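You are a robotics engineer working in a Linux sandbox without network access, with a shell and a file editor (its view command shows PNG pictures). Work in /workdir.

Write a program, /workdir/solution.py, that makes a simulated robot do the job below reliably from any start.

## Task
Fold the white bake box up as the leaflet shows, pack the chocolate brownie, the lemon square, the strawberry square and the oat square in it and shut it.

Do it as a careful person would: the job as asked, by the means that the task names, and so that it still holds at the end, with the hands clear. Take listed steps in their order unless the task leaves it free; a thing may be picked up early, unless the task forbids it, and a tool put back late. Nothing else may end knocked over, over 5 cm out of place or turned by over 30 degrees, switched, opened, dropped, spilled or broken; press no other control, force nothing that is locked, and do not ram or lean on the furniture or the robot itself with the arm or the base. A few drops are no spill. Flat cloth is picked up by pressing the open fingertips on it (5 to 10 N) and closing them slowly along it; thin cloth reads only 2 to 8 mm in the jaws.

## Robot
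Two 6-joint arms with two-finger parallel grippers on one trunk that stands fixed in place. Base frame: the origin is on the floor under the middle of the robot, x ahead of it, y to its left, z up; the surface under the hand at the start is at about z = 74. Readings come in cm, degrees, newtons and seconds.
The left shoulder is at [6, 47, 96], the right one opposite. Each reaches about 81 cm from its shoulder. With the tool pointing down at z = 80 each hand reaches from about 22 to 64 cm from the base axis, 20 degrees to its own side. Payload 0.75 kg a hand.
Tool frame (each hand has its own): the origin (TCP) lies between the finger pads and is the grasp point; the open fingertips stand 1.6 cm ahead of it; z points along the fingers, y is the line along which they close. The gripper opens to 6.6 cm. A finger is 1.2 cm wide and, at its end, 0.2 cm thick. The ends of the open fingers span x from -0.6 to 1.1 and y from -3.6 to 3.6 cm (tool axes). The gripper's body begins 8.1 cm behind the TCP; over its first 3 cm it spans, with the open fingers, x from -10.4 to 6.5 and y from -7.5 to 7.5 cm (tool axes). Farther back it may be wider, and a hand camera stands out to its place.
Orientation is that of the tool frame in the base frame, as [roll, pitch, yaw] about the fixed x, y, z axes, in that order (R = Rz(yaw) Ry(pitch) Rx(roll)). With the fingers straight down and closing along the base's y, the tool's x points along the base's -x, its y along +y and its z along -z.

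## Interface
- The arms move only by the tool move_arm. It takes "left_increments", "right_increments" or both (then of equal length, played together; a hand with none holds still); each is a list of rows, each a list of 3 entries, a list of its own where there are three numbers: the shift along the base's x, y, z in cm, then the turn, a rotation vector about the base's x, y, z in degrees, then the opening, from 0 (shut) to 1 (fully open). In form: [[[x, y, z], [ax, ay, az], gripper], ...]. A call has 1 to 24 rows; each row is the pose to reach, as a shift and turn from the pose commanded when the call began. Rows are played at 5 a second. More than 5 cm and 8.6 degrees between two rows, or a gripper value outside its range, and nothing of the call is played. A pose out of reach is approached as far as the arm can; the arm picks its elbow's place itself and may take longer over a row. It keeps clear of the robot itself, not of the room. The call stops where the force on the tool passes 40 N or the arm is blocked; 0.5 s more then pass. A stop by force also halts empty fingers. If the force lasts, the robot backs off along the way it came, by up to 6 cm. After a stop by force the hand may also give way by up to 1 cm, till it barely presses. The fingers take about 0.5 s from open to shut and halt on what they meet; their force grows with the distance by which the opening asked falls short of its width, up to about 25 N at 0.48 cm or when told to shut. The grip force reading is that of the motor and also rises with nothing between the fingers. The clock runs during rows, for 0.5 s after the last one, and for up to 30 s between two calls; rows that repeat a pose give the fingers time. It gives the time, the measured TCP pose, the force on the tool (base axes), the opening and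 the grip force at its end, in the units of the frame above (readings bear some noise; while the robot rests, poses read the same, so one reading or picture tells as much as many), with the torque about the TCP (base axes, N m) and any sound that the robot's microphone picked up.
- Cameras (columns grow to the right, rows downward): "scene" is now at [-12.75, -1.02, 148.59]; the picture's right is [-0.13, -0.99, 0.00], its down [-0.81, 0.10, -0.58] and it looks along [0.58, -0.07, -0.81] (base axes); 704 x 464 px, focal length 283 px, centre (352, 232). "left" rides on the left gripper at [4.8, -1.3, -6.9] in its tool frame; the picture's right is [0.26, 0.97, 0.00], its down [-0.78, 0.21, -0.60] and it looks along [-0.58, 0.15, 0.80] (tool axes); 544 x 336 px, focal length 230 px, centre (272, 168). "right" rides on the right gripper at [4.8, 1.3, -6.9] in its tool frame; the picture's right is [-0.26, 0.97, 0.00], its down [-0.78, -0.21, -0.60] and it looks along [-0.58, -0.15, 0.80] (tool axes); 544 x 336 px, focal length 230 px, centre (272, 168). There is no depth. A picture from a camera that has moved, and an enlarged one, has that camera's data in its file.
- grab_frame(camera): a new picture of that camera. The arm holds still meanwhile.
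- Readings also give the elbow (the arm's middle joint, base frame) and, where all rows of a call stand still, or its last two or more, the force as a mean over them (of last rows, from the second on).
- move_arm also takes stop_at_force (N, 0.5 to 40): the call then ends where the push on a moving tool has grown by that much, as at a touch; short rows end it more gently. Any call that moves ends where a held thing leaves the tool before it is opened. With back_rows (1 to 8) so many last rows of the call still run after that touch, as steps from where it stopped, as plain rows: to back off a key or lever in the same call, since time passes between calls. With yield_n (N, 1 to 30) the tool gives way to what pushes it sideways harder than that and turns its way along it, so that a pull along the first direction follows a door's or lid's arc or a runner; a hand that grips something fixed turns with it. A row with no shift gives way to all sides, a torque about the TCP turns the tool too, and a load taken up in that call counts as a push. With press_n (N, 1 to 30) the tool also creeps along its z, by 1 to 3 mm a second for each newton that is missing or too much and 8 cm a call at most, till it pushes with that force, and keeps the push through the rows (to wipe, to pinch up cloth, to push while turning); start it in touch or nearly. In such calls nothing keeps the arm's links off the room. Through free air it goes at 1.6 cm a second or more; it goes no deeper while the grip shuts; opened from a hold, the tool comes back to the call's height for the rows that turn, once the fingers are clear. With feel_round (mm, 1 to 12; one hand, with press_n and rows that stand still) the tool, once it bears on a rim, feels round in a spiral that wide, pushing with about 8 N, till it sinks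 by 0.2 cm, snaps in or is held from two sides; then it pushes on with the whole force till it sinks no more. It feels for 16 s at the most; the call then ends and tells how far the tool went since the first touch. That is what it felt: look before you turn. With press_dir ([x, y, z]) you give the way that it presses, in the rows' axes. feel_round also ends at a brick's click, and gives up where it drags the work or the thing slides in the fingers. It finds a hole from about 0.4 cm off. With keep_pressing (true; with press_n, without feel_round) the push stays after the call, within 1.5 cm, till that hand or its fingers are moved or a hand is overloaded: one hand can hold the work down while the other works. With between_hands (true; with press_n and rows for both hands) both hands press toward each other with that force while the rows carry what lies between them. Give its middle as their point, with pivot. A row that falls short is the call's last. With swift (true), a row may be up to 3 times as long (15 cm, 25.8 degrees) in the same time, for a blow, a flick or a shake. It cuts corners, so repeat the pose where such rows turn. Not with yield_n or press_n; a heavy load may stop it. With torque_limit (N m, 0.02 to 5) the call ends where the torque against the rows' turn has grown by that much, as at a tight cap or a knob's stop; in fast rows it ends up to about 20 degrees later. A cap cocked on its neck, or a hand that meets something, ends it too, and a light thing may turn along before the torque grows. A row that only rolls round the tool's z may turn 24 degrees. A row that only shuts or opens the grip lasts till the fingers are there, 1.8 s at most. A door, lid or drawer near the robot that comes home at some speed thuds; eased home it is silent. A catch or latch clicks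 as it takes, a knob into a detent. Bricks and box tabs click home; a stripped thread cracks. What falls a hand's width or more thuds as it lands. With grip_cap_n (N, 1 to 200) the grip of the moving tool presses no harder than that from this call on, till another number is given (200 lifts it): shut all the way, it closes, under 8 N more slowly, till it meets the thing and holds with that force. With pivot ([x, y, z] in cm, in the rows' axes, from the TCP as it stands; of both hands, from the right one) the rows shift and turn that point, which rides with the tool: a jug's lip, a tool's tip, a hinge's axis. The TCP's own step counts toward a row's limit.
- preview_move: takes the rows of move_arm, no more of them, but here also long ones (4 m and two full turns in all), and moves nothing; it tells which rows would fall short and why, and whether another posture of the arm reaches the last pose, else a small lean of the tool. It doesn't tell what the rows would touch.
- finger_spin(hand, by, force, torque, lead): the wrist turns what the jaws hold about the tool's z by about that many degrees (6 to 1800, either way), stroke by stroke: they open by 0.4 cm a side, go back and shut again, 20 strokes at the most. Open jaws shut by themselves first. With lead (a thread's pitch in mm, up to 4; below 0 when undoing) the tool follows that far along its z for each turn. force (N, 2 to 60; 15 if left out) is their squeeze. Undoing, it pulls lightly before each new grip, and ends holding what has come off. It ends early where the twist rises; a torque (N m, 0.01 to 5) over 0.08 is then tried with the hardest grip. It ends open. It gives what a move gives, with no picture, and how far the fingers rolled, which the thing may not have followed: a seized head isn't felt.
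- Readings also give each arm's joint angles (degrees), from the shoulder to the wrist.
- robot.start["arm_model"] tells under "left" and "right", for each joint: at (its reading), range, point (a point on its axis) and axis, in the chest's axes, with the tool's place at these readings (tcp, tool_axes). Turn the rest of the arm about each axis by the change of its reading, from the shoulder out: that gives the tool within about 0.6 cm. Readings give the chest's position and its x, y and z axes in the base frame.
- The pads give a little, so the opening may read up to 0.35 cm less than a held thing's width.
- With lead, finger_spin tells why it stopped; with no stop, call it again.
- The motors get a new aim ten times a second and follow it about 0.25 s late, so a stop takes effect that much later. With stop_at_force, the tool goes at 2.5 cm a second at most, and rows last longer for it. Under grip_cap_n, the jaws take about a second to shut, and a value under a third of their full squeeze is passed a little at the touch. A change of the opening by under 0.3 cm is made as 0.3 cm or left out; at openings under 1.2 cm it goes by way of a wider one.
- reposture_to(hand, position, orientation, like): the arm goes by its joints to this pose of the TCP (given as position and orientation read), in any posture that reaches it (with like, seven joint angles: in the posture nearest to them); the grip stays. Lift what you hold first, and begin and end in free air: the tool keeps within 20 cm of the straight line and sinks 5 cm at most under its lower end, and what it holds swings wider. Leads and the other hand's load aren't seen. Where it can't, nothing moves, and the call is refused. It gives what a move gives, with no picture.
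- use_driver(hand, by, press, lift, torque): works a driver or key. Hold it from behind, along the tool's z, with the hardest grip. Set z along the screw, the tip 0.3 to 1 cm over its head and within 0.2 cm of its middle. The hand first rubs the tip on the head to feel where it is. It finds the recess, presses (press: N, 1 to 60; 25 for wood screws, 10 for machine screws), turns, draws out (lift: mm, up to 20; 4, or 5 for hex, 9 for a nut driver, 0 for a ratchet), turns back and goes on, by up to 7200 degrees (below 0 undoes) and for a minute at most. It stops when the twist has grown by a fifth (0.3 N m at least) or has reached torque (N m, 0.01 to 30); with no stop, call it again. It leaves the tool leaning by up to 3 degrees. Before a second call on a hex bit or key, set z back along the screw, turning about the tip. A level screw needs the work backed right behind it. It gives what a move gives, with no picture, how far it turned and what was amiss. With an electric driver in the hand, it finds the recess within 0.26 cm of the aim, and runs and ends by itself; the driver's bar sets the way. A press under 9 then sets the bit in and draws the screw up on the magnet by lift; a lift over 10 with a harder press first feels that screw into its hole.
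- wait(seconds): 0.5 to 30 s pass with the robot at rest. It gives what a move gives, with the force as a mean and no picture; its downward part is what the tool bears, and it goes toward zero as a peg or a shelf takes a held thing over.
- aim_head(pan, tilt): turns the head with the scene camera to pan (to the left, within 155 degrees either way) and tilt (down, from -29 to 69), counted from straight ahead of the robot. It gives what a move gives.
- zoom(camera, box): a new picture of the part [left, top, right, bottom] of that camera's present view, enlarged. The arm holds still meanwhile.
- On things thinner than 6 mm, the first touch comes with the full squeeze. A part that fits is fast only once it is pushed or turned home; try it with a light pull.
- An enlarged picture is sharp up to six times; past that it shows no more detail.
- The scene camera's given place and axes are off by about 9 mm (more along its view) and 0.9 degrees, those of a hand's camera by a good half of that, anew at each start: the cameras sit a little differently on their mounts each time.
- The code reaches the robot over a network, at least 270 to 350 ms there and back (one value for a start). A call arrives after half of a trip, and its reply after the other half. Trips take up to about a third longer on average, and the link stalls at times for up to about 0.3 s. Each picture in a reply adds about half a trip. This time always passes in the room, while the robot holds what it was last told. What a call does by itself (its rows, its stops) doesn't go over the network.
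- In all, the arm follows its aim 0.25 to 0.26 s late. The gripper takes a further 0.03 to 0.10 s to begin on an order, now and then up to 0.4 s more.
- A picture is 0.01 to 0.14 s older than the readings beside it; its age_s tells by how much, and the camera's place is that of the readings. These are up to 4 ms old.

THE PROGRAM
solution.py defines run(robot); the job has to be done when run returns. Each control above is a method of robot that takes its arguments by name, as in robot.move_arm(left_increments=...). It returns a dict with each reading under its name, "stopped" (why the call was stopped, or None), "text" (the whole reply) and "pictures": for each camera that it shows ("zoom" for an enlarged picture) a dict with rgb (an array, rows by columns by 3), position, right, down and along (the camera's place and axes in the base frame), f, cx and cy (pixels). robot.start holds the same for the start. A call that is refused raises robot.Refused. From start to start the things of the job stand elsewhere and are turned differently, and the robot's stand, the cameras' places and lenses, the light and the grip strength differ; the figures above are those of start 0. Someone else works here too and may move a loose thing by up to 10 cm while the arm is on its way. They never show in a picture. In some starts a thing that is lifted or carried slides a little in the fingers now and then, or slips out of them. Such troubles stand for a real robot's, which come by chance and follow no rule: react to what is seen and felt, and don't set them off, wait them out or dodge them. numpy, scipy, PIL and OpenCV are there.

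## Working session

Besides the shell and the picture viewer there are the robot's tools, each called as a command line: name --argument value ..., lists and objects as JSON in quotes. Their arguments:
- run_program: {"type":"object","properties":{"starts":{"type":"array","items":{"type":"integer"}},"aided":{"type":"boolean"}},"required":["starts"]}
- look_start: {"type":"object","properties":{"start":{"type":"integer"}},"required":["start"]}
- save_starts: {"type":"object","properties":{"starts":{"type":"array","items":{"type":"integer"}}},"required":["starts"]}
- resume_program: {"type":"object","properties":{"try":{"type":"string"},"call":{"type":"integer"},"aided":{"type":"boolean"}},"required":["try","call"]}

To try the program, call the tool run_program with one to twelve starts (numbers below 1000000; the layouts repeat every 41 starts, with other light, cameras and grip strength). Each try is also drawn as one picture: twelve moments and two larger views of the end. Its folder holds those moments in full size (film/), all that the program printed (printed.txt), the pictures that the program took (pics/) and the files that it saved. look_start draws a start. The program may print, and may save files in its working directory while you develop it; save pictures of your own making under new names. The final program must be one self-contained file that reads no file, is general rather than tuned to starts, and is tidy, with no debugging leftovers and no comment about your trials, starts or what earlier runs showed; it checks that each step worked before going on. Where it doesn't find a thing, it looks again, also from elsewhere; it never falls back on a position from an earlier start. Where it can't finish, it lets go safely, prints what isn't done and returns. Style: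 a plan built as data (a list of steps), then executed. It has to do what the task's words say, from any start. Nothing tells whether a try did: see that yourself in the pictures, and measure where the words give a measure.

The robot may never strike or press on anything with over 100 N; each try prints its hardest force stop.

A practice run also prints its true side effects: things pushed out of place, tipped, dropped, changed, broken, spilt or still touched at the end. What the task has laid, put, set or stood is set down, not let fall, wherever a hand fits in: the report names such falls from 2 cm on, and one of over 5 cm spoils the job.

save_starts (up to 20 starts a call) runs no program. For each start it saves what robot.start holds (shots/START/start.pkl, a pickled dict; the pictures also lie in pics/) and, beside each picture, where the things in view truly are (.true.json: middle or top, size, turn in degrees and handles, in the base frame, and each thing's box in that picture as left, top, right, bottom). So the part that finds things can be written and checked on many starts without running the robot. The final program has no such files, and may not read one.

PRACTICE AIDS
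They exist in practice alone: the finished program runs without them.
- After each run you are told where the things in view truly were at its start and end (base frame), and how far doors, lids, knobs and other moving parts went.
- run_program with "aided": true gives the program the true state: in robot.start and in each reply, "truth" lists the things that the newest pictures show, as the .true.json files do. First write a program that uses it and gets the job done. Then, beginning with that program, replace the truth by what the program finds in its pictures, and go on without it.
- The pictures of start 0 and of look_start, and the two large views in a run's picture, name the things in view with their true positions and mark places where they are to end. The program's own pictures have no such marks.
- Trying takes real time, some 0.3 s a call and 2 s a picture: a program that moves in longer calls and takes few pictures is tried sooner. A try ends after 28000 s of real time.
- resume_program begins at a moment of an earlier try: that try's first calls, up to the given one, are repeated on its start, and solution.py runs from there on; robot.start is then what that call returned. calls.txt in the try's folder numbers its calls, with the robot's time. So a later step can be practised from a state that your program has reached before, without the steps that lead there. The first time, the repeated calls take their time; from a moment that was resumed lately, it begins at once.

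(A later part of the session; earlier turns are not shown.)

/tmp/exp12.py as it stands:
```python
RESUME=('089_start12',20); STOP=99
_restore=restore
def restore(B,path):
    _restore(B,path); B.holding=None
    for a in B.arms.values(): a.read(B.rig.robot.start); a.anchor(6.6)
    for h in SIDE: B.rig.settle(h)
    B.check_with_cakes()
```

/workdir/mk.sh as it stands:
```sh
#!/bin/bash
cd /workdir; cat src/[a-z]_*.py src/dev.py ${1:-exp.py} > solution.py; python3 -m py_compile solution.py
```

```bash
cd /workdir && cat src/a_base.py src/b_box.py src/d_rig.py
```

```text
"""Fold the white bake box, pack the four cakes in it and shut it.

Lengths are in cm, forces in N, joint values and rotation vectors in radians,
all other angles in degrees.
"""
import re
from contextlib import contextmanager, suppress
from copy import deepcopy
from dataclasses import dataclass, field, replace
from functools import cache, partial
from itertools import permutations
from typing import Callable

import cv2
import numpy as np
from scipy.spatial.transform import Rotation

TABLE = 74.0
UP = np.array([0.0, 0.0, 1.0])


class Trouble(Exception):
    """A step has not worked."""


# --------------------------------------------------------------------------
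# Rotations
# --------------------------------------------------------------------------

def unit(v):
    return v / (np.linalg.norm(v, axis=-1, keepdims=True) + 1e-12)


def rotation(vector):
    return Rotation.from_rotvec(vector).as_matrix()


def rotation_vector(R):
    return Rotation.from_matrix(R).as_rotvec()


def turn(axis, degrees):
    return rotation(unit(np.asarray(axis, float)) * np.radians(degrees))


def angle_between(A, B):
    return np.degrees(np.linalg.norm(rotation_vector(A @ B.T)))


def about_y(a):
    c, s = np.cos(a), np.sin(a)
    return np.array([[c, 0, s], [0, 1, 0], [-s, 0, c]])


def about_z(a):
    c, s = np.cos(a), np.sin(a)
    return np.array([[c, -s, 0], [s, c, 0], [0, 0, 1]])


def sine(degrees):
    return np.sin(np.radians(degrees))


def cosine(degrees):
    return np.cos(np.radians(degrees))


def heading(degrees):
    return about_z(np.radians(degrees))[:, 0]


def bearing(v):
    return np.degrees(np.arctan2(v[1], v[0]))


def pointing_down(closing):
    """The tool's axes with the fingers straight down and closing along a level direction."""
    return np.column_stack([np.cross(UP, closing), closing, -UP])


def leaning(toward, degrees):
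    """The turn that carries the wrist over toward a level direction."""
    return turn(np.cross(UP, toward), degrees)


# --------------------------------------------------------------------------
# The arms
# --------------------------------------------------------------------------

SIDE = {"left": 1, "right": -1}
PLATFORM_FRONT, PLATFORM_TOP = 16.5, 83.3    # of the base that the arms stand on
UPPER_ARM, ELBOW_OFFSET, FOREARM, HAND = 30.585, np.radians(11.23), 30.0, 19.97
JOINT_LOW = np.radians([-175, -104, 2, -175, -105, -175])
JOINT_HIGH = np.radians([175, 70, 178, 175, 126, 175])
FULL_GAP = 6.6


def shoulder(hand):
    return np.array([6.0, 47.0 * SIDE[hand], 96.0])


def chain(hand, q):
    """The TCP, the tool's axes, and each joint's axis and a point on it."""
    s, root = SIDE[hand], shoulder(hand)
    waist = about_z(-s * q[0])
    elbow = root + waist @ about_y(q[1] + ELBOW_OFFSET)[:, 2] * UPPER_ARM
    forearm = waist @ about_y(q[1] + q[2])
    wrist = elbow + forearm[:, 2] * FOREARM
    rolled = forearm @ about_z(-s * q[3])
    R = rolled @ about_y(q[4]) @ about_z(-s * q[5])
    axes = np.array([-s * UP, waist[:, 1], waist[:, 1], -s * forearm[:, 2], rolled[:, 1], -s * R[:, 2]])
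    return wrist + R[:, 2] * HAND, R, axes, np.array([root, root, elbow, wrist, wrist, wrist])


def forward(hand, q):
    return chain(hand, q)[:2]


def inverse(hand, p, R, near=np.array([0, 0, 0, 0, 1.5, 0])):
    """The joint values for a tool pose, with the elbow up and the wrist nearest to a posture."""
    s, d = SIDE[hand], p - R[:, 2] * HAND - shoulder(hand)
    span = np.clip(np.linalg.norm(d), 1.0, UPPER_ARM + FOREARM - 1e-3)
    slope = np.arctan2(np.hypot(d[0], d[1]), d[2])
    q1 = -s * np.arctan2(d[1], d[0])
    q2 = slope - np.arccos((UPPER_ARM ** 2 + span ** 2 - FOREARM ** 2) / (2 * UPPER_ARM * span)) - ELBOW_OFFSET
    q3 = slope + np.arccos((FOREARM ** 2 + span ** 2 - UPPER_ARM ** 2) / (2 * FOREARM * span)) - q2
    M = (about_z(-s * q1) @ about_y(q2 + q3)).T @ R
    bend, roll, spin = np.arccos(np.clip(M[2, 2], -1, 1)), np.arctan2(M[1, 2], M[0, 2]), np.arctan2(M[2, 1], -M[2, 0])
    wrists = np.array([[-s * roll, bend, -s * spin], [-s * (roll + np.pi), -bend, -s * (spin + np.pi)]])
    change = (wrists - near[3:] + np.pi) % (2 * np.pi) - np.pi
    return np.r_[q1, q2, q3, near[3:] + change[np.argmin(np.abs(change).sum(1))]]


def gravity_torques(hand, q):
    """What the links' weight puts on each joint, in N m."""
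    tcp, _, axes, points = chain(hand, q)
    root, elbow, wrist = points[1:4]
    links = [(0.79, root + 0.7 * (elbow - root), 2), (0.32, elbow + 0.35 * (wrist - elbow), 3),
             (0.41, elbow + 0.83 * (wrist - elbow), 4), (0.115, wrist + 0.23 * (tcp - wrist), 5),
             (0.6, wrist + 0.65 * (tcp - wrist), 6)]
    torques = np.zeros(6)
    for mass, middle, joints in links:
        torques[:joints] -= 0.0981 * mass * np.cross(axes, middle - points)[:joints, 2]
    return torques


def fingertip(side, width):
    """A fingertip (side -1 or 1), or the point between them (0), in the tool's frame."""
    return np.array([0.25, side * width / 2, 1.6])


def finger_edges(side):
    """Points along the four edges of a finger (or of both, shut: side 0), from its tip, in the tool's axes."""
    return np.array([(x * (0.6 + 0.25 * h), y * (0.2 + 0.38 * h) * (y * side >= 0), -h)
                     for h in np.arange(0, 5.5, 0.1) for x in (-1, 1) for y in (-1, 1)])


def hand_spheres(hand, width):
    """Balls (x, y, z, radius) that fill the gripper above its fingers, in the tool's frame."""
    balls = [(0, y, -9.8, 2.5) for y in (-5.4, -2.7, 0, 2.7, 5.4)]
    balls += [(0.2, s * (width / 2 + 1.3), -5.6, 2.4) for s in (-1, 1)]
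    balls += [(0, 0, -13, 4), (0, 0, -16.5, 3.6), (0, 0, -20, 3.8), (-7.8, 0, -10.6, 3.2), (-4.2, 0, -12.5, 2.4),
              (5.0, -1.3 * SIDE[hand], -7.4, 1.8)]
    return np.array(balls, float)


def finger_spheres(width):
    return np.array([(0.25, s * (width / 2 + 0.5 * r), z, r) for s in (-1, 1)
                     for z, r in ((1.0, 0.6), (-0.2, 1.0), (-1.7, 1.5), (-3.4, 2.0))])


def arm_spheres(hand, q, width):
    """Balls that fill a whole arm, in the base frame; the fingers' eight come first."""
    tcp, R, _, points = chain(hand, q)
    balls = np.vstack([finger_spheres(width), hand_spheres(hand, width)])
    balls[:, :3] = balls[:, :3] @ R.T + tcp
    links = [np.c_[np.linspace(a, b, 8), np.full(8, r)] for a, b, r in ((*points[2:4], 4.0), (*points[1:3], 5.0))]
    return np.vstack([balls, *links])


# --------------------------------------------------------------------------
# The box: x runs across it, y from its front to the lid, the origin lies
# under the middle of its floor
# --------------------------------------------------------------------------

CARD = 0.3


@dataclass
class Panel:
    """A part of the flat blank."""
    parent: str     # the panel that it hangs on
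    crease: tuple   # the middle of that crease
    out: tuple      # the way from the crease to the panel's far edge
    outline: list
    cut: list       # which sides of the outline are cut edges

    def __post_init__(self):
        self.crease, self.out = np.array([*self.crease, 0.0]), np.array([*self.out, 0.0])
        self.outline = np.array(self.outline, float)
        self.axis = np.cross(self.out, UP)
        self.length = max(step for step in np.arange(0, 17, 0.05) if cv2.pointPolygonTest(
            np.float32(self.outline), tuple((self.crease + step * self.out)[:2]), True) > -0.01)
        self.hull = cv2.convexHull(np.float32(self.outline))[:, 0].astype(float)
        self.normals = unit(np.roll(self.hull, -1, 0) - self.hull)[:, ::-1] * [1, -1]

    def beyond(self, points):
        """How far points of the panel's plane lie outside it; less than zero inside."""
        return (points[:, :2] @ self.normals.T - (self.hull * self.normals).sum(1)).max(1)


def blank_panels():
    def whole(half):
        return half + [(-x, y) for x, y in half[::-1]]

    inner = [(7.9, -14.25), (7.65, -18.9), (6.2, -18.9), (6.0, -19.2), (3.0, -19.2), (2.8, -18.9)]
    panels = {
        "floor": Panel(None, (0, 0), (0, 1), whole([(8.15, -8.65), (8.15, 8.65)]), []),
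        "front wall": Panel("floor", (0, -8.65), (0, -1), whole([(8.3, -8.65), (8.3, -13.55)]), [0, 2]),
        "wall top": Panel("front wall", (0, -13.55), (0, -1), whole([(7.9, -13.55), (7.9, -14.25)]), []),
        "inner wall": Panel("wall top", (0, -14.25), (0, -1), whole(inner), [0, 1, 3, 5, 7, 9, 10]),
        "back wall": Panel("floor", (0, 8.65), (0, 1), whole([(8.15, 8.65), (8.15, 13.65)]), [0, 2]),
        "lid": Panel("back wall", (0, 13.65), (0, 1), whole([(7.75, 13.65), (7.75, 29.95)]), []),
        "lid flap": Panel("lid", (0, 29.95), (0, 1), whole([(7.25, 29.95), (6.05, 34.05)]), [0, 1, 2]),
    }
    side = [(8.15, -8.4), (13, -8.4), (13, 8.4), (8.15, 8.4)]
    front_ear = [(8.5, -8.4), (8.5, -14.25), (11.9, -14.25), (12.85, -12.2), (12.85, -8.4)]
    back_ear = [(8.5, 8.4), (8.5, 14.1), (11.9, 14.1), (12.85, 12.1), (12.85, 8.4)]
    wing = [(7.75, 14.3), (8.6, 14.4), (9.3, 14.9), (10.3, 15.9), (11.8, 18.8), (11.8, 27.7), (7.75, 29.3)]
    for name, s in (("left", -1), ("right", 1)):
        flip = np.array([s, 1])
        panels[f"{name} side"] = Panel("floor", (8.15 * s, 0), (s, 0), side * flip, [1])
        panels[f"{name} front ear"] = Panel(f"{name} side", (10.7 * s, -8.4), (0, -1), front_ear * flip, [0, 1, 2, 3])
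        panels[f"{name} back ear"] = Panel(f"{name} side", (10.7 * s, 8.4), (0, 1), back_ear * flip, [0, 1, 2, 3])
        panels[f"{name} lid wing"] = Panel("lid", (7.75 * s, 23.2), (s, 0), wing * flip, [2, 3, 4, 5])
    return panels


def edge_points(spacing=0.4):
    """Points along the panels' outlines and the slots: place, outward direction, panel, and whether it is cut there."""
    points = []
    for number, panel in enumerate(PANELS.values()):
        for k, (a, b) in enumerate(zip(panel.outline, np.roll(panel.outline, -1, 0))):
            length = np.linalg.norm(b - a)
            out = np.array([b[1] - a[1], a[0] - b[0]]) / length
            out *= np.sign(out @ (a - panel.outline.mean(0)))
            for u in np.linspace(0.2, length - 0.2, int(length / spacing)):
                points.append((*(a + (b - a) * u / length), 0, *out, 0, number, k in panel.cut))
    for x in np.arange(3.0, 6.1, spacing):
        points += [(s * x, y, 0, 0, out, 0, 0, True) for s in (-1, 1) for y, out in ((-7.7, -1), (-8.15, 1))]
    points = np.array(points)
    return points[:, :3], points[:, 3:6], points[:, 6].astype(int), points[:, 7].astype(bool)


def springs_back_to(angle):
    """Where a crease comes to rest that was bent this far."""
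    return 0.59 * angle - 7


def lineage(name):
    """The creases that a panel hangs on."""
    return [name] + lineage(PANELS[name].parent) if PANELS[name].parent else []


PANELS = blank_panels()
NUMBER = {name: k for k, name in enumerate(PANELS)}
CARRIES = np.array([[other in lineage(name) for other in PANELS] for name in PANELS])
PANELS_ON = {name: [other for other, panel in PANELS.items() if panel.parent == name] for name in PANELS}
EDGE_POINT, EDGE_OUT, EDGE_PANEL, EDGE_CUT = edge_points()


def panel_frames(folds):
    """Each panel's turn and shift from the flat blank's mid-plane into the box's frame."""
    R, t = np.tile(np.eye(3), (len(PANELS), 1, 1)), np.tile(UP * CARD / 2, (len(PANELS), 1))
    bends = rotation(np.array([p.axis for p in PANELS.values()]) * np.radians(folds)[:, None])
    for k, panel in enumerate(PANELS.values()):
        if panel.parent:
            j = NUMBER[panel.parent]
            R[k], t[k] = R[j] @ bends[k], t[j] + R[j] @ (panel.crease - bends[k] @ panel.crease)
    return R, t


def box_corners(folds):
    """Each panel's corners in the box's frame."""
    return [panel.hull @ R[:, :2].T + t for panel, R, t in zip(PANELS.values(), *panel_frames(folds))]


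def hidden_by_panels(points, owners, eye, frames):
    hidden = np.zeros(len(points), bool)
    for k, (panel, R, t) in enumerate(zip(PANELS.values(), *frames)):
        a, b = (eye - t) @ R, (points - t) @ R
        crossing = np.flatnonzero((a[2] * b[:, 2] < 0) & (owners != k))
        at = a[:2] + (b[crossing, :2] - a[:2]) * (a[2] / (a[2] - b[crossing, 2]))[:, None]
        hidden[crossing] |= panel.beyond(at) < 0
    return hidden

# --------------------------------------------------------------------------
# Moving the arms
# --------------------------------------------------------------------------

STIFFNESS = np.array([155, 286, 450, 68, 76, 40])        # of the joints, N m per radian
FRICTION = np.array([0.13, 0.45, 0.42, 0.15, 0.2, 0.12])  # how far they lag, degrees


@dataclass
class Pose:
    """Where a fingertip (side -1 or 1) or the point between the two (0) is to be."""
    tip: np.ndarray
    R: np.ndarray
    gap: float = FULL_GAP   # the opening that is asked for
    side: int = 0
    width: float = None     # the opening to expect, where the fingers meet something
    push: np.ndarray = field(default_factory=lambda: np.zeros(3))

    @property
    def opening(self):
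        return self.gap if self.width is None else self.width

    @property
    def tcp(self):
        return self.tip - self.R @ fingertip(self.side, self.opening)

    def but(self, **changes):
        return replace(self, **changes)

    def shifted(self, by):
        return replace(self, tip=self.tip + by)

    def above(self, level):
        return self.shifted(UP * max(0.0, level - self.tip[2]))

    def backed(self, by):
        return self.shifted(-by * self.R[:, 2])

    def toward(self, goal, share):
        """The pose that share of the way to the goal; the goal's fingertip goes straight."""
        def blend(a, b):
            return a + (b - a) * share

        start = self.tcp + self.R @ fingertip(goal.side, self.opening)
        gap = blend(self.gap, goal.gap) if self.gap and goal.gap else goal.gap
        return Pose(blend(start, goal.tip), rotation(rotation_vector(goal.R @ self.R.T) * share) @ self.R, gap,
                    goal.side, blend(self.opening, goal.opening), blend(self.push, goal.push))


class Arm:
    """One arm's readings and commands. Commands lead the wanted pose by what the joints lag and sag."""

    def __init__(self, hand, sight, reply):
        self.hand, self.sight = hand, sight
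        self.direction, self.extra, self.trim = np.zeros(6), np.zeros(6), np.zeros((2, 6))
        self.read(reply)
        self.anchor(FULL_GAP)

    def read(self, reply):
        R = Rotation.from_euler("xyz", reply[f"{self.hand}_orientation"], degrees=True).as_matrix()
        joints = np.radians(np.delete(reply[f"{self.hand}_joint angles"], 2))
        self.q_read = inverse(self.hand, np.array(reply[f"{self.hand}_position"]), R, joints)
        self.width, self.grip = reply[f"{self.hand}_width"], reply[f"{self.hand}_gripper_force"]
        self.force = np.array(reply[f"{self.hand}_ft_force"])

    @property
    def q(self):
        return self.q_read + self.sight.offsets(self.hand)

    def now(self, side=0):
        tcp, R = forward(self.hand, self.q)
        return Pose(tcp + R @ fingertip(side, self.width), R, self.width, side)

    def anchor(self, gap):
        """Start anew from where the arm stands, when its last command is not known."""
        self.wanted, self.q_wanted, self.adrift = self.now().but(gap=gap, width=self.width), self.q, True
        self.command = forward(self.hand, self.q_read)

    def command_for(self, pose):
        """The TCP pose to command next in order to come to a pose."""
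        q = inverse(self.hand, pose.tcp, pose.R, self.q_wanted)
        reversal = 0.005 if pose.push.any() else 0.0005
        direction = np.clip(self.direction + (q - self.q_wanted) / reversal, -1, 1)
        self.direction, self.extra = direction, self.extra * (direction * self.direction > 0)
        self.wanted, self.q_wanted = pose, q
        weight, (_, _, axes, points) = gravity_torques(self.hand, q), chain(self.hand, q)
        load = np.cross(axes, (pose.tip - points) / 100) @ pose.push
        lag = np.radians(FRICTION + [0, 0.09 * abs(weight - load)[1], 0, 0, 0, 0]) + self.trim[0]
        lag *= np.interp(np.linalg.norm(pose.push), [0, 12], [1, 0.35])
        lead = lag * self.direction + self.trim[1] + self.extra + (load - weight) / STIFFNESS
        lead[1] += np.radians(0.075 * (weight[1] - 5.6))
        return forward(self.hand, q - self.sight.offsets(self.hand) + lead)

    def learn(self, q_before):
        """After a move through free air, correct the lead by a part of what was missed."""
        moved = abs(self.q - q_before) > np.radians(1.0)
        self.trim += 0.15 * moved * np.clip(self.q_wanted - self.q, -0.01, 0.01) * [self.direction, np.ones(6)]

    def make_up(self):
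        """Let the next command make up for what the joints have missed."""
        missed = self.q_wanted - self.q
        self.extra = (self.extra + missed) * (missed * self.direction > 0)
        self.q_wanted = self.q


class Rig:
    """The robot's controls, in true coordinates."""

    def __init__(self, robot):
        self.robot, self.sight, self.reply = robot, Sight(), robot.start
        self.arms = {hand: Arm(hand, self.sight, robot.start) for hand in SIDE}
        self.clicks = 0

    def call(self, control, **arguments):
        try:
            reply = getattr(self.robot, control)(**arguments)
        except self.robot.Refused as refusal:
            raise Trouble(f"{control} was refused: {refusal}")
        self.clicks += sum(line.count("click") for line in reply["text"].splitlines() if "heard" in line)
        return reply

    def act(self, control, **arguments):
        self.reply = self.call(control, **arguments)
        for arm in self.arms.values():
            arm.read(self.reply)
        return self.reply

    def developed(self, picture, hand):
        shot = Shot(picture, hand, self.arms)
        self.sight.block_arms(shot)
        return shot

    def shot(self, hand=None):
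        camera = hand or "scene"
        return self.developed(self.call("grab_frame", camera=camera)["pictures"][camera], hand)

    def close_up(self, wide, points):
        """An enlarged part of a wide shot's view that shows these points."""
        R, p = self.sight.camera(wide)
        uv, size = wide.pixels((points - p) @ R), np.array(wide.card.shape[::-1])
        half = size * min(0.5, max(((uv.max(0) - uv.min(0)) / 2 + 8) / size))
        middle = np.clip((uv.max(0) + uv.min(0)) / 2, half, size - half)
        reply = self.call("zoom", camera=wide.hand or "scene", box=[*(middle - half), *(middle + half)])
        return self.developed(reply["pictures"]["zoom"], wide.hand)

    def command_anew(self, arm, p, R):
        arm.adrift = True
        self.act("reposture_to", hand=arm.hand, position=list(p), like=self.reply[f"{arm.hand}_joint angles"],
                 orientation=list(Rotation.from_matrix(R).as_euler("xyz", degrees=True)))
        arm.command, arm.adrift = (p, R), False

    def settle(self, hand):
        """Make an arm's commanded pose known again. It has to be in free air."""
        arm = self.arms[hand]
        if arm.adrift:
            arm.anchor(arm.wanted.gap)
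            self.command_anew(arm, *arm.command)

    def move(self, paths, step=2.5, spin=6.0, jaw=3.0, hold=1, free=False, **options):
        """Take one or both hands through lists of poses.

        A row shifts by at most step, turns by at most spin and changes the opening by at most jaw.
        """
        arms = [self.arms[hand] for hand in paths]
        before, rows = [arm.q for arm in arms], [[(*arm.command, None) for arm in arms]]
        for goals in zip(*paths.values()):
            starts = [arm.wanted for arm in arms]
            count = max(max(np.linalg.norm(a.tcp - b.tcp) / step, angle_between(a.R, b.R) / spin,
                            abs(a.opening - b.opening) / jaw, np.linalg.norm(a.push - b.push) / 8, 0.1)
                        for a, b in zip(starts, goals))
            for share in np.linspace(0, 1, int(np.ceil(count)) + 1)[1:]:
                poses = [a.toward(b, share) for a, b in zip(starts, goals)]
                rows += self.split(rows[-1], [(*arm.command_for(pose), pose.gap) for arm, pose in zip(arms, poses)])
            for arm, goal in zip(arms, goals):
                arm.wanted = goal
        rows = rows[1:] + rows[-1:] * hold
        while rows:
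            rows = self.play(arms, rows[:24], options) + rows[24:]
        if free:
            for arm, q in zip(arms, before):
                arm.learn(q)

    @staticmethod
    def split(last, row):
        """Rows that lead on to the given one within the limits of a row."""
        count = int(np.ceil(max(max(np.linalg.norm(b[0] - a[0]) / 4.9, angle_between(a[1], b[1]) / 8.4, 0.1)
                                for a, b in zip(last, row))))
        return [[(a[0] + (b[0] - a[0]) * u, rotation(rotation_vector(b[1] @ a[1].T) * u) @ a[1], b[2])
                 for a, b in zip(last, row)] for u in np.linspace(0, 1, count + 1)[1:]]

    def play(self, arms, rows, options):
        """Play rows. Where the call ends only because the fingers lost touch of a thing, give back the rest."""
        increments = {}
        for arm, own in zip(arms, zip(*rows)):
            p0, R0 = arm.command
            increments[f"{arm.hand}_increments"] = [
                [list(p - p0), list(np.degrees(rotation_vector(R @ R0.T))), float(np.clip(gap / FULL_GAP, 0, 1))]
                for p, R, gap in own]
            arm.command = own[-1][:2]
        reply = self.act("move_arm", **increments, **options)
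        let_loose = re.search(r"row (\d+)[^\n]*held thing left", reply["text"])
        if let_loose:
            rest = rows[min(int(let_loose[1]), len(rows)) - 1:]
            for arm, (p, R, _) in zip(arms, rest[0]):
                arm.command = p, R
            for arm in self.arms.values():
                if not arm.adrift or arm in arms:
                    self.command_anew(arm, *arm.command)
            return rest
        if reply["stopped"] or "as far as" in reply["text"]:
            gaps = {arm: gap for arm, (_, _, gap) in zip(arms, rows[-1])}
            for arm in self.arms.values():
                arm.anchor(gaps.get(arm, arm.wanted.gap))
            raise Trouble(f"a move ended early ({reply['stopped'] or 'out of reach'})")
        return []
```

```bash
cd /workdir && ./mk.sh && for n in 12 3; do timeout 500 python3 mock.py $n 2>&1 | tail -2 & done; wait
```

```text
The box is folded, packed and shut.
12 38,25,0 35,14,10 40,15,0 35,4,0 | cR20:0.41 lR-1:0.94 sR12:0.74 oR26:0.31 | 
The box is folded, packed and shut.
3 44,27,0 44,30,0 36,16,10 43,17,0 38,18,0 | sL26:0.31 oL12:0.79 cR12:0.75 cL12:0.74 lR12:0.79 lL12:0.74 | 10 left box -0.0 slide<bring
```

```bash
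cd /workdir && cat src/e_work.py
```

```text
# --------------------------------------------------------------------------
# The bench
# --------------------------------------------------------------------------

LEAFLET_FOOT, LEAFLET_SIDE = 52.0, 2.0       # the leaflet stands no nearer and no farther right
HEAD_TILT = 52
REST = {hand: Pose(np.array([24.0, 58.0 * s, 101.0]), pointing_down(heading(90 + 32 * s))) for hand, s in SIDE.items()}
LOOKOUT = {hand: Pose(np.array([36.0, 16.0 * s, 102.0]), pointing_down(heading(90))) for hand, s in SIDE.items()}


def other(hand):
    return "left" if hand == "right" else "right"


def posture(hand, pose):
    """The joint values for a pose, with the hand not flipped over."""
    q = inverse(hand, pose.tcp, pose.R)
    if q[4] < 0:
        q[3:] = (np.array([q[3] + np.pi, -q[4], q[5] + np.pi]) + np.pi) % (2 * np.pi) - np.pi
    return q


def slack(hand, *poses):
    """How far (degrees) the arm stays from its joints' ends and from a straight wrist or elbow along these poses."""
    q, least = posture(hand, poses[0]), np.inf
    for pose in poses:
        q = inverse(hand, pose.tcp, pose.R, q)
        margin = min(*(q - JOINT_LOW), *(JOINT_HIGH - q), q[2] - 0.4, q[4] - 0.25, 2.5 - abs(q[3]))
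        least = min(least, np.degrees(margin) - 5 * np.linalg.norm(forward(hand, q)[0] - pose.tcp))
    return least


def hands_apart(poses):
    """The gap between the two arms in these poses."""
    a, b = (arm_spheres(hand, posture(hand, pose), pose.opening) for hand, pose in poses.items())
    return (np.linalg.norm(a[:, None, :3] - b[:, :3], axis=2) - a[:, None, 3] - b[:, 3]).min()


def body_balls(hand, pose):
    balls = hand_spheres(hand, pose.opening)
    return np.c_[balls[:, :3] @ pose.R.T + pose.tcp, balls[:, 3]]


def finger_points(pose):
    return np.vstack([finger_edges(s)[::5] + fingertip(s, pose.opening) for s in (-1, 1)]) @ pose.R.T + pose.tcp


class Bench:
    """The robot, and what is known of the things on the table."""

    def __init__(self, robot):
        self.rig = Rig(robot)
        self.sight, self.arms = self.rig.sight, self.rig.arms
        self.overview = None        # the scene camera's wide shot
        self.white = {}             # the card's colour in each camera
        self.near_edge, self.far_edge = PLATFORM_FRONT, LEAFLET_FOOT
        self.slate, self.cakes = None, {}
        self.holding = None         # how the right hand holds the box down

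    # ---- the box's frame

    def axes(self):
        return about_z(np.radians(self.sight.place[2]))

    def at(self, x, y, z=0.0):
        return np.array([*self.sight.place[:2], TABLE]) + self.axes() @ [x, y, z]

    def way(self, x, y):
        return self.axes() @ [x, y, 0.0]

    def within(self, point):
        """A point in the box's frame."""
        return (point - self.at(0, 0)) @ self.axes()

    def folds_but(self, folds):
        return [folds.get(name, angle) for name, angle in zip(PANELS, self.sight.folds)]

    def on(self, name, point, folds={}):
        """A point of a panel (given on the flat blank) and the panel's axes, as it stands or with other folds."""
        R, t = (part[NUMBER[name]] for part in panel_frames(self.folds_but(folds)))
        return self.at(*(R @ point + t)), self.axes() @ R

    def corners(self):
        return np.vstack(box_corners(self.sight.folds)) @ self.axes().T + self.at(0, 0)

    @contextmanager
    def supposing(self, place, folds={}):
        """Reckon for a while as if the box stood elsewhere or were folded otherwise."""
        actual = self.sight.x.copy()
        self.sight.x[self.sight.PART["place"].start:] = [*place, *self.folds_but(folds)]
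        try:
            yield
        finally:
            self.sight.x = actual

    # ---- room for the hands

    def clearance(self, hand, pose, but=(), fingers=False):
        """How far the gripper's body, or the whole gripper, stays from the box, leaving some panels aside."""
        balls = body_balls(hand, pose)
        if fingers:
            balls = np.vstack([balls, np.insert(finger_points(pose), 3, 0, axis=1)])
        middles, gaps = self.within(balls[:, :3]), []
        for (name, panel), R, t in zip(PANELS.items(), *panel_frames(self.sight.folds)):
            if not set(lineage(name)) & set(but):
                local = (middles - t) @ R
                gaps.append(np.hypot(np.maximum(panel.beyond(local), 0), local[:, 2]) - balls[:, 3])
        return np.min(gaps) - CARD / 2

    def room(self, hand, pose):
        """How far the gripper's body stays from the robot's platform and the leaflet's stand."""
        (x, y, z), radii = body_balls(hand, pose)[:, :3].T, body_balls(hand, pose)[:, 3]
        platform = np.maximum(x - PLATFORM_FRONT, z - PLATFORM_TOP) - 2
        leaflet = np.maximum(LEAFLET_SIDE - y, 0.85 * (self.far_edge - x) + 0.5 * (z - TABLE))
        return (np.minimum(platform, leaflet) - radii).min()

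    def headroom(self, hand, pose):
        """How far the gripper's body stays from the table, the slate and the cakes."""
        middles, radii = np.split(body_balls(hand, pose), [3], axis=1)
        over_slate = np.maximum(outside(middles, self.slate, SLATE_HALF), middles[:, 2] - TABLE - SLATE_HEIGHT)
        gaps = [middles[:, 2] - TABLE, over_slate, *(cake.gap_to(middles) for cake in self.cakes.values())]
        return (np.min(gaps, 0) - radii[:, 0]).min()

    def ease(self, hand, *poses):
        """How well an arm takes these poses: below zero it does not, at one it does so with ease."""
        return min(1, slack(hand, *poses) / 8, *(0.5 + self.room(hand, pose) / 5 for pose in poses),
                   *(self.headroom(hand, pose) - 0.3 for pose in poses))

    def clear_of_slate(self, place, *parts):
        """A place for the box, moved to the left until these rectangles of its frame miss the slate."""
        place, slate = np.array(place, float), placed(rectangle(-SLATE_HALF, SLATE_HALF), self.slate)
        while any(overlap(placed(rectangle(*part), place), slate) for part in parts):
            place[1] += 0.25
        return place

    # ---- moving

    def move(self, hand, *poses, **options):
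        self.rig.move({hand: poses}, **options)

    def home_in(self, hand, within=0.2):
        """Bring a hand that bears little or no load closer to where it was sent."""
        arm = self.arms[hand]
        for _ in range(3):
            if np.linalg.norm(arm.now().tcp - arm.wanted.tcp) > within:
                arm.make_up()
                self.move(hand, arm.wanted)

    def by_joints(self, hand, start, goal):
        """The poses on the way from one to another when all joints turn evenly."""
        a, b = inverse(hand, start.tcp, start.R, self.arms[hand].q_wanted), posture(hand, goal)
        return [Pose(tcp + R @ fingertip(0, 0), R, goal.gap)
                for tcp, R in map(partial(forward, hand), np.linspace(a, b, int(np.degrees(abs(b - a).max()) / 6) + 2))]

    def travel(self, hand, goal, height=None):
        """Go up to a height, over by the joints and down to a pose."""
        arm, level = self.arms[hand], TABLE + (height or max(7, self.corners()[:, 2].max() - TABLE + 3))
        start, over, arm.extra = arm.wanted.but(push=np.zeros(3)).above(level), goal.above(level), np.zeros(6)
        if arm.adrift:
            self.move(hand, start)
            self.rig.settle(hand)
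        path = [pose.above(min(start.tip[2], over.tip[2])) for pose in self.by_joints(hand, start, over)]
        for pose in path[:int(0.3 * (len(path) - 1)) + 1]:
            pose.gap = start.gap
        slowing = [goal.shifted(UP * left) for left in (4.5, 2.2, 0.8) if goal.tip[2] + left < over.tip[2]]
        self.move(hand, *path, *slowing, goal, step=4.5, spin=8.0, hold=2, free=True)
        if np.linalg.norm(arm.now().tcp - goal.tcp) > 1.3:
            arm.adrift = True
            self.rig.settle(hand)
            self.move(hand, goal, hold=2)

    def approach(self, hand, goal, height=None):
        self.travel(hand, goal, height)
        self.confirm()

    def park(self, hand, height=None):
        if np.linalg.norm(self.arms[hand].wanted.tip - REST[hand].tip) > 1:
            self.travel(hand, REST[hand], height)

    def withdraw(self, hand):
        """Take a hand off whatever it touches."""
        arm = self.arms[hand]
        self.holding = self.holding if hand == "left" else None
        if np.linalg.norm(arm.wanted.tip - REST[hand].tip) > 1:
            pose = arm.wanted.but(push=np.zeros(3), width=None)
            if arm.width > 0.2:
                pose.gap = min(FULL_GAP, arm.width + 1)
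            self.move(hand, pose.backed(0.6), pose.backed(5).shifted(UP * 2), step=2)

    def back_off(self):
        """Get both hands clear, as far as that can be done."""
        for act in (self.withdraw, self.park, self.park):
            for hand in SIDE:
                with suppress(Trouble):
                    act(hand)

    def bear_down(self, hand, pose, force):
        """Press on, from a pose in touch, until the arm's reading shows a force."""
        push = force + 4
        for _ in range(4):
            self.move(hand, pose.but(push=-push * UP), step=1.2, hold=2)
            lack = force - self.arms[hand].force[2]
            if lack < 2.5:
                break
            push += min(lack, 9)

    def hold_down(self, hand, pose, force):
        self.approach(hand, pose.shifted(UP * 4))
        self.move(hand, pose.shifted(UP * 0.6), hold=2)
        self.home_in(hand, 0.3)
        self.bear_down(hand, pose, force)

    def hold_with(self, hold):
        """Let the right hand hold the box in a way, or not at all. After a stop it has to take hold anew."""
        if self.holding and (hold is not self.holding or self.arms["right"].adrift):
            self.withdraw("right")
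            self.park("right")
        if hold and not self.holding:
            hold(self)
            self.holding = hold

    # ---- looking

    def expect_folding(self, name, goal, neighbours):
        """A crease is about to be bent toward an angle. It may stay as it is, and its neighbours may give."""
        start, end = self.sight.fold(name), springs_back_to(goal)
        self.sight.doubt(neighbours, 4)
        self.sight.expect_fold(name, (start + max(start, end)) / 2, max(5, (end - start) / 3.5))

    def box_shot(self):
        return self.rig.close_up(self.overview, self.corners())

    def confirm(self):
        """Make sure that the box still stands where it stood."""
        evidence = self.sight.evidence(self.box_shot(), self.sight.x)
        if np.isfinite(evidence).sum() > 30 and np.nanmean(evidence) < 0.5:
            raise Trouble("the box has been moved")

    def look(self):
        return self.sight.see(self.box_shot())

    def turn_head(self, pan):
        self.rig.act("aim_head", pan=pan, tilt=HEAD_TILT)
        self.overview = self.rig.shot()
        return self.overview

    def wide_shots(self):
        """Shots of the table from one standpoint after another, for as long as they are asked for."""
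        self.hold_with(None)
        for hand in SIDE:
            self.park(hand, 24)
        yield self.turn_head(0)
        for hand in SIDE:
            self.travel(hand, LOOKOUT[hand], 26)
            yield self.rig.shot(hand)
            self.park(hand, 26)
        yield self.turn_head(15)

    def search(self):
        """Find the box wherever it stands."""
        for shot in self.wide_shots():
            self.sight.search(shot)
            if self.sight.see(self.rig.close_up(shot, self.corners())):
                return
        raise Trouble("the box was not found")

    def clear_view(self):
        for hand in ["left"] if self.holding else SIDE:
            self.park(hand)

    def check(self):
        """See how the box stands now."""
        self.clear_view()
        self.sight.loosen(0.8, 1.5)
        if not self.look():
            self.sight.loosen(1.0, 2.9)
            self.search()

    def check_with_cakes(self):
        self.check()
        self.find_cakes()

    def beside(self, cake):
        return [other for other in self.cakes.values() if other is not cake]

    def base_height(self, point):
        """How high the ground is under a cake at a place."""
        if outside(point, self.sight.place, 8) < 0:
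            return CARD
        return SLATE_HEIGHT if outside(point, self.slate, SLATE_HALF) < 0 else 0.0

    def cake_near(self, wide, spot, name):
        """A certain cake, if a close-up shows it near a spot."""
        white, middle = self.white[wide.hand], np.array([*spot[:2], TABLE + self.base_height(spot) + CAKE_HEIGHT / 2])
        shot = self.rig.close_up(wide, middle + 3 * CAKE_CORNERS)
        cake = fit_cake(self.sight, shot, white, middle, 3.2)
        plain = cake.fit > (FAINT_FIT if self.base_height(cake.middle) else PLAIN_FIT)
        if plain and abs(cake.middle - middle).max() < 3.2 and kind_of(top_tint(self.sight, shot, white, cake)) == name:
            return cake

    def find_cakes(self):
        """Find the slate and the cakes: first where they were, then on the slate or in the box, then beside these."""
        thought, self.cakes = {name: [cake.middle] for name, cake in self.cakes.items()}, {}
        for count, wide in enumerate(self.wide_shots()):
            spots = spot_cakes(self.sight, wide, self.white[wide.hand], self.near_edge)
            if not wide.hand:
                loose = [spot for own in spots.values() for spot in own[:1] if outside(spot, self.sight.place, 10) > 0]
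                self.slate = find_slate(self.sight, wide, self.white[None], self.near_edge, loose)
            for name in [name for name in TINTS if name not in self.cakes]:
                likely = [spot for spot in spots[name] if self.base_height(spot)]
                stray = [spot for spot in spots[name] if count and not self.base_height(spot)
                         and min(outside(spot, self.slate, SLATE_HALF), outside(spot, self.sight.place, 8)) < 12]
                for spot in [*thought.get(name, []), *likely[:3], *stray[:4]]:
                    if cake := self.cake_near(wide, spot, name):
                        self.cakes[name] = cake
                        break
            if len(self.cakes) == len(TINTS):
                return
        raise Trouble("not found: " + ", ".join(set(TINTS) - set(self.cakes)))


# --------------------------------------------------------------------------
# Getting to know the table, the arms and the cameras
# --------------------------------------------------------------------------

def viewpoints(bench, hand, count, seed):
    """Varied poses from which a hand's camera sees much of the blank's outline."""
    lens, random, poses = bench.rig.shot(hand), np.random.default_rng(seed), []
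    edges = EDGE_POINT[EDGE_CUT] @ bench.axes().T + bench.at(0, 0)
    for _ in range(6000):
        toward, closing = map(heading, random.uniform(0, 360, 2))
        pose = Pose(random.uniform([24, -25, TABLE + 7], [48, 55, TABLE + 17]),
                    leaning(toward, random.uniform(0, 35)) @ pointing_down(closing))
        seen = ((edges - pose.tcp) @ pose.R - lens.p) @ lens.R
        uv = lens.pixels(seen)
        shown = (uv > 10).all(1) & (uv < [534, 115]).all(1) & (np.linalg.norm(seen, axis=1) < 36)
        if shown.sum() > 90 and slack(hand, pose, pose.above(TABLE + 12)) > 8:
            x, _, _, radius = arm_spheres(hand, posture(hand, pose), FULL_GAP).T
            if (x + radius).max() < 54 and (x - radius)[:21].min() > PLATFORM_FRONT + 2:
                poses.append(pose)
    joints = np.array([posture(hand, pose) for pose in poses]) * [3, 2, 2, 1.5, 1.5, 1]
    chosen = [0]
    while len(chosen) < min(count, len(poses)):
        chosen.append(np.argmax(np.linalg.norm(joints[:, None] - joints[chosen], axis=2).min(1)))
    return [poses[k] for k in sorted(chosen, key=lambda k: joints[k, 5])]


def survey(bench, attempt):
    """Find the flat blank, and learn the arms' and cameras' errors from views of it."""
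    sight = bench.sight
    sight.reset()
    bench.search()
    first, views = sight.x.copy(), {}
    for hand in SIDE:
        views[hand] = []
        for pose in viewpoints(bench, hand, 10, attempt):
            bench.travel(hand, pose, 12)
            shot = bench.rig.shot(hand)
            if sight.see(shot):
                views[hand].append(shot)
        bench.park(hand, 12)
    views[None] = [bench.rig.close_up(bench.turn_head(0), bench.corners())]
    if sight.agreement(views[None][0], first) < 0.7 or min(len(views[hand]) for hand in SIDE) < 6:
        raise Trouble("the blank was moved or hardly seen")
    estimate = sight.x
    sight.reset()
    sight.expect_place(estimate[sight.PART["place"]], 2.0)
    sight.x, sight.P = sight.refine(views[None] + views["left"] + views["right"], estimate)
    sight.keep_errors()
    bench.white = {camera: np.median([shot.white for shot in shots], 0) for camera, shots in views.items()}
    bench.near_edge = find_table_edge(sight, bench.overview, bench.corners()[:, 0].min() - 1)
    bench.far_edge = max(LEAFLET_FOOT, bench.corners()[:, 0].max() - 5)


# --------------------------------------------------------------------------
# Sliding the box
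# --------------------------------------------------------------------------

def slide(bench, goal, force=24):
    """Press both fingertips on the flat back wall and take the box to a place (x, y, yaw).

    The box only turns with the fingers while it slides, so a short way is made longer by a detour.
    """
    start, ahead = bench.sight.place, bench.within(bench.corners())[:, 1].min()
    spare = max(0.0, abs(goal[2] - start[2]) / 1.5 - np.linalg.norm((goal - start)[:2])) / 2
    places = [start, bench.clear_of_slate((start + goal) / 2 + [0, spare, 0], ((-10, ahead - 1), (10, 0))), goal]

    def poses_for(x, lean, side):
        for place in places:
            with bench.supposing(place):
                yield Pose(bench.at(x, 12.1, CARD + 0.6 * sine(lean)),
                           leaning(bench.way(0, 1), lean) @ pointing_down(bench.way(side, 0)))

    ways = [list(poses_for(x, lean, side)) for lean in (0, 15, 28) for x in (0, -2, 2, 4) for side in (-1, 1)]
    poses = max(ways, key=lambda way: bench.ease("left", *way))
    bench.approach("left", poses[0].shifted(UP * 3))
    bench.sight.expect_place(goal, 1.5)
    bench.move("left", poses[0].shifted(UP * 0.3), poses[0].but(push=-force * UP), step=1.2)
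    path = []
    for a, b in zip(poses, poses[1:]):
        push = force * (0.45 * unit(b.tip - a.tip) - UP)
        path += [a.but(push=push), b.but(push=push)]
    bench.move("left", *path, poses[-1].but(push=-force * UP), step=1.5, spin=3, hold=2)
    bench.move("left", poses[-1].shifted(UP * 0.5), poses[-1].shifted(UP * 8))


def bring(bench, goal, closely):
    """Slide the box to a place, unless it stands about there already. There is least room toward the slate."""
    def within(x, y, yaw):
        miss = bench.sight.place - goal
        return (abs(miss) < [x, y, yaw]).all() and miss[1] > -1.2

    for attempt in range(5):
        if within(1.2, 1.2, 4) if attempt == 1 or (closely and not attempt) else within(2.2, 2.6, 6):
            return
        bench.hold_with(None)
        slide(bench, goal)
        bench.check()
    if not within(2.2, 2.6, 8):
        raise Trouble("the box does not slide to its place")
```

```bash
cd /workdir && cp /tmp/exp12.py exp.py && ./mk.sh
```

```text
(no output)
```

resume_program --try "089_start12" --call 955 --aided true

```text
start 12: the program ran to its end; ended at 2457 s after 73 calls; force stops 0; side effects: none; picture: runs/091_start12/film.png
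truly, at the start (base frame, cm): white bake box middle [39.9, 23.0, 74.1], turned -12.0 degrees; chocolate brownie middle [42.5, -22.9, 76.2], turned -71.0 degrees; white bake box inside top [39.9, 23.1, 74.3], turned -12.0 degrees; lemon square middle [50.2, -19.9, 76.2], turned -78.0 degrees; strawberry square middle [58.3, -18.4, 76.2], turned -72.0 degrees; oat square middle [66.0, -15.5, 76.2], turned -76.0 degrees; slate board middle [54.3, -19.2, 74.6], turned -74.0 degrees; white bake box left front ear middle [27.2, 14.2, 74.1], turned to -0.0 degrees (shut 90.0, open 0.0); white bake box front wall middle [37.6, 12.1, 74.1], turned to -0.0 degrees (shut 90.0, open 0.0); white bake box wall top middle [37.0, 9.4, 74.1], turned to -0.0 degrees (shut 90.0, open 0.0); white bake box inner wall middle [36.4, 6.7, 74.1], turned to 0.0 degrees (shut 90.0, open 0.0); white bake box left side middle [29.5, 25.2, 74.1], turned to 0.0 degrees (shut 90.0, open 0.0); white bake box right front ear middle [47.9, 9.8, 74.1], turned to -0.0 degrees (shut 90.0, open 0.0); white bake box right side middle [50.3, 20.8, 74.1], turned to 0.0 degrees (shut 90.0, open 0.0); white bake box left back ear middle [31.8, 36.0, 74.1], turned to 0.0 degrees (shut 90.0, open 0.0); white bake box back wall middle [42.2, 33.9, 74.1], turned to -0.0 degrees (shut 90.0, open 0.0)
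truly, at the end (base frame, cm): white bake box middle [32.8, 3.4, 74.1], turned 5.0 degrees; cutlery cup middle [47.7, -78.0, 79.0], turned -90.0 degrees
truly, parts that move: white bake box left front ear turns from 90 (shut) to 0 (open) degrees: -0 at the start, -0 to 89.6 on the way, 89.6 at the end; white bake box front wall turns from 90 (shut) to 0 (open) degrees: -0 at the start, -0 to 90.5 on the way, 89.5 at the end; white bake box wall top turns from 90 (shut) to 0 (open) degrees: -0 at the start, -0 to 78.8 on the way, 78.6 at the end; white bake box inner wall turns from 90 (shut) to 0 (open) degrees: 0 at the start, 0 to 100.4 on the way, 100.4 at the end; white bake box left side turns from 90 (shut) to 0 (open) degrees: 0 at the start, 0 to 89.6 on the way, 89.6 at the end; white bake box right front ear turns from 90 (shut) to 0 (open) degrees: -0 at the start, -0 to -0 on the way, -0 at the end; white bake box right side turns from 90 (shut) to 0 (open) degrees: 0 at the start, 0 to 89.6 on the way, 89.6 at the end; white bake box left back ear turns from 90 (shut) to 0 (open) degrees: 0 at the start, 0 to 91.9 on the way, 89.6 at the end
The box is folded, packed and shut.
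```

```bash
cd /workdir && cat runs/091_start12/log.txt | cut -c1-220; cat det.sh; tail -45 runs/091_start12/detail.txt | cut -c1-200
```

```text
  853 see 0.97 at 31.8,3.8,2 box 0.2,0.5,1.0 fw=89 wt=83(79?) iw=97(100?) bw=31 lid=48 lf=54 ls=89 lfe=86(91?) lbe=90 llw=98(95?) rs=88 rfe=87(91?) rbe=92 rlw=93
  cakes cho -3.4,3.0,2 f0.94 (0.4,0.4) lem 3.2,-3.3,1 f0.73 (0.4,0.4) str -3.4,-3.0,2 f0.73 (0.5,0.3) oat 65.4,-16.3,12 f0.63 (0.6,0.8) slate [ 53.5 -19.5 104. ] edge 22.5
== 20 pack the cakes call 862 t9
  883 see 0.97  box 0.2,0.5,1.0
  cakes cho -3.4,3.0,2 f0.90 (0.4,0.4) lem 3.2,-3.3,1 f0.73 (0.3,0.4) str -3.4,-3.0,2 f0.73 (0.5,0.4) oat 3.2,3.4,2 f0.69 (0.0,0.4) slate [ 53.5 -19.5 104. ] edge 22.5
== 21 shut the lid call 889 t45
  900 see 0.97  box 0.2,0.5,1.2 wt=83(79) iw=97(100) bw=88 lid=69
  914 see 0.88 at 32.6,2.9,4 box 0.3,0.5,0.8 lid=89(92?) lf=91(87?)
== 22 press the lid home call 914 t122
  923 see 0.94  box 0.2,0.3,0.9 lid=93 lf=85
PRINT The box is folded, packed and shut.
end call 923 t138
#!/bin/bash
awk -v a=$2 -v b=$3 '($1>=a&&$1<=b&&$1!="#"&&$1!="see")||($1=="!!"&&$2>=a&&$2<=b)||($1=="#"&&(($2+0>=a&&$2+0<=b)||($2=="!!"&&$3>=a&&$3<=b)))' /workdir/runs/$1/detail.txt | cut -c1-${4:-140}
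867 home_in R 32.9,-21.5,3.9 e -0.2,-0.1,-0.4 w6.60 g0 F9,5,-3 box 0.2,0.5,1.0 
868 home_in R 33.1,-21.3,4.6 e 0.1,0.1,0.3 w6.60 g0 F-3,-2,-1 box 0.2,0.5,1.0 
869 home_in R 33.1,-21.2,4.6 e 0.1,0.1,0.3 w6.60 g0 F-5,-4,2 box 0.2,0.5,1.0 
871 take_cake R 33.2,-21.3,2.1 e 0.1,0.1,0.1 w6.60 g0 F-7,-5,1 box 0.2,0.5,1.0 
872 take_cake R 33.4,-21.2,2.2 e 0.3,0.1,0.2 w5.78 g0 F-4,-1,1 box 0.2,0.5,1.0 
873 take_cake R 33.4,-21.2,2.1 e 0.3,0.1,0.2 w4.39 g2 F-5,-3,2 box 0.2,0.5,1.0 
874 take_cake R 33.0,-21.5,3.0 e -0.0,-0.1,-0.4 w4.39 g2 F7,5,-3 box 0.2,0.5,1.0 
875 carry R 3.4,3.3,7.4 e -0.1,-0.0,-0.0 w4.39 g2 F-2,-9,-0 box 0.2,0.5,1.0 bw=32
877 lay_cake R 3.5,3.2,3.6 e 0.0,-0.1,-0.1 w4.39 g2 F1,2,1 box 0.2,0.5,1.0 
878 lay_cake R 3.5,3.4,1.4 e 0.0,0.1,-0.0 w4.39 g2 F-2,-8,1 box 0.2,0.5,1.0 
879 lay_cake R 3.6,3.5,1.6 e 0.1,0.2,0.1 w5.49 g0 F-2,-8,1 box 0.2,0.5,1.0 
880 lay_cake R 3.5,-0.8,8.0 e -0.0,-0.0,-0.2 w5.49 g0 F2,7,-1 box 0.2,0.5,1.0 
882 travel R -10.2,-61.6,27.1 e -0.2,-0.1,0.1 w6.60 g0 F4,-2,1 box 0.2,0.5,1.0 
#   883 see 0.97  box 0.2,0.5,1.0
#   cakes cho -3.4,3.0,2 f0.90 (0.4,0.4) lem 3.2,-3.3,1 f0.73 (0.3,0.4) str -3.4,-3.0,2 f0.73 (0.5,0.4) oat 3.2,3.4,2 f0.69 (0.0,0.4) slate [ 53.5 -19.5 104. ] edge 22.5
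# == 21 shut the lid call 889 t45
890 travel R -0.0,-10.8,7.8 e -0.0,-0.1,-0.1 w6.60 g0 F0,1,2 box 0.2,0.5,1.0 lfe=90
892 bring_lid_over R 0.1,-9.2,3.9 e 0.1,0.0,0.1 w6.60 g0 F-3,-4,2 box 0.2,0.5,1.0 
894 travel L 0.0,21.4,3.6 e 0.0,-0.0,-0.1 w0.00 g8 F-1,0,2 box 0.2,0.6,1.0 lid=46
896 bring_lid_over L -0.1,14.5,0.5 e -0.1,0.1,-0.2 w0.00 g7 F-3,1,1 box 0.2,0.6,1.0 
897 bring_lid_over L -0.3,10.0,3.3 e -0.3,0.0,-0.1 w0.00 g8 F-4,3,2 box 0.2,0.6,1.0 z74.2 t1 bw=70 lid=45
898 bring_lid_over L -0.4,8.8,3.4 e -0.3,-0.1,-0.3 w6.60 g0 F1,3,-2 box 0.3,0.5,1.0 bw=90 lid=67 rbe=91
899 bring_lid_over R -0.1,-13.0,8.4 e -0.1,-0.0,-0.2 w6.60 g0 F3,3,-2 box 0.3,0.2,1.0 bw=89
#   900 see 0.97  box 0.2,0.5,1.2 wt=83(79) iw=97(100) bw=88 lid=69
901 shut_lid R -0.0,-11.0,8.5 e -0.0,-0.1,0.2 w6.60 g0 F-3,-3,1 box 0.2,0.4,1.2 bw=88
902 shut_lid R -0.2,-7.5,6.9 e -0.2,0.1,0.4 w6.60 g0 F-2,-5,2 box 0.3,0.2,1.2 bw=86 lf=96 lid=68
903 shut_lid L -0.3,8.7,3.9 e -0.2,-0.4,0.3 w6.60 g0 F-3,4,5 R -0.2,-7.2,6.1 e -0.2,0.0,0.1 w6.60 g0 F-2,-5,0 box 0.3,0.1,1.2 lbe=89 bw=88 lf=105 lid=69 rbe=89
904 shut_lid L -0.0,8.5,4.3 e 0.0,-0.5,0.7 w6.60 g0 F-4,5,9 R -0.2,-7.0,6.2 e -0.2,0.3,0.2 w5.12 g1 F-0,-3,-2 box 0.6,-0.0,1.2 lbe=90 bw=90 lf=112 lid=67 rbe=90
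905 shut_lid L 0.2,8.4,4.6 e 0.3,-0.7,1.0 w6.60 g0 F-3,6,10 R -0.3,-7.0,6.1 e -0.3,0.4,0.1 w3.54 g0 F2,1,-4 box 1.0,-0.2,3.2 lf=118
906 shut_lid L 0.3,8.3,4.7 e 0.4,-0.7,1.1 w6.60 g0 F-3,6,12 R -0.4,-7.4,5.8 e -0.4,0.2,-0.2 w2.34 g0 F3,1,-4 box 1.2,-0.3,4.2 lf=119 lid=70
907 shut_lid L 0.2,8.5,4.2 e 0.3,-0.5,0.7 w6.58 g0 F-2,4,6 R -0.1,-7.6,5.8 e -0.1,0.1,-0.1 w1.43 g0 F2,-1,-3 box 1.1,-0.3,3.2 lbe=89 bw=86 lf=126 lid=82 rbe=89
908 shut_lid R -0.1,-14.5,6.5 e -0.1,-0.0,-0.1 w1.43 g0 F4,4,-2 box 1.0,-0.2,3.2 bw=87 lf=92 lid=84
909 shut_lid L 0.2,8.4,4.0 e 0.2,-0.6,0.4 w6.60 g0 F0,4,2 box 1.0,-0.2,3.2 lbe=92 bw=89 lf=90 lid=90 rbe=92
910 shut_lid L -0.1,11.0,6.4 e 0.0,-0.1,-0.2 w6.60 g0 F2,-4,-2 box 1.0,-0.1,3.2 lbe=90 bw=87 lf=87 lid=92 rbe=90
911 travel L -6.0,54.7,27.0 e 0.1,0.1,0.0 w6.60 g0 F4,2,1 box 1.0,-0.1,3.2 
912 travel R -9.8,-61.2,27.0 e 0.1,0.0,-0.0 w6.55 g0 F4,-2,1 box 1.0,-0.1,3.2 
#   914 see 0.88 at 32.6,2.9,4 box 0.3,0.5,0.8 lid=89(92?) lf=91(87?)
# == 22 press the lid home call 914 t122
916 travel L -0.1,-5.4,9.0 e -0.1,-0.1,-0.4 w0.00 g5 F-3,5,0 box 0.3,0.5,0.8 
918 press_lid L -0.0,-5.5,5.0 e -0.0,0.2,-0.3 w0.00 g6 F-0,-0,2 box 0.3,0.5,0.8 ls=90 rs=90 lf=86 lid=94
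919 press_lid L -0.1,-5.3,9.1 e -0.1,-0.0,-0.4 w0.00 g5 F-0,0,-4 box 0.2,0.5,0.8 lf=85
921 travel L -4.4,55.6,27.0 e 0.1,0.0,0.0 w6.60 g0 F4,1,0 box 0.2,0.5,0.8 
#   923 see 0.94  box 0.2,0.3,0.9 lid=93 lf=85
# PRINT The box is folded, packed and shut.
# end call 923 t138
```

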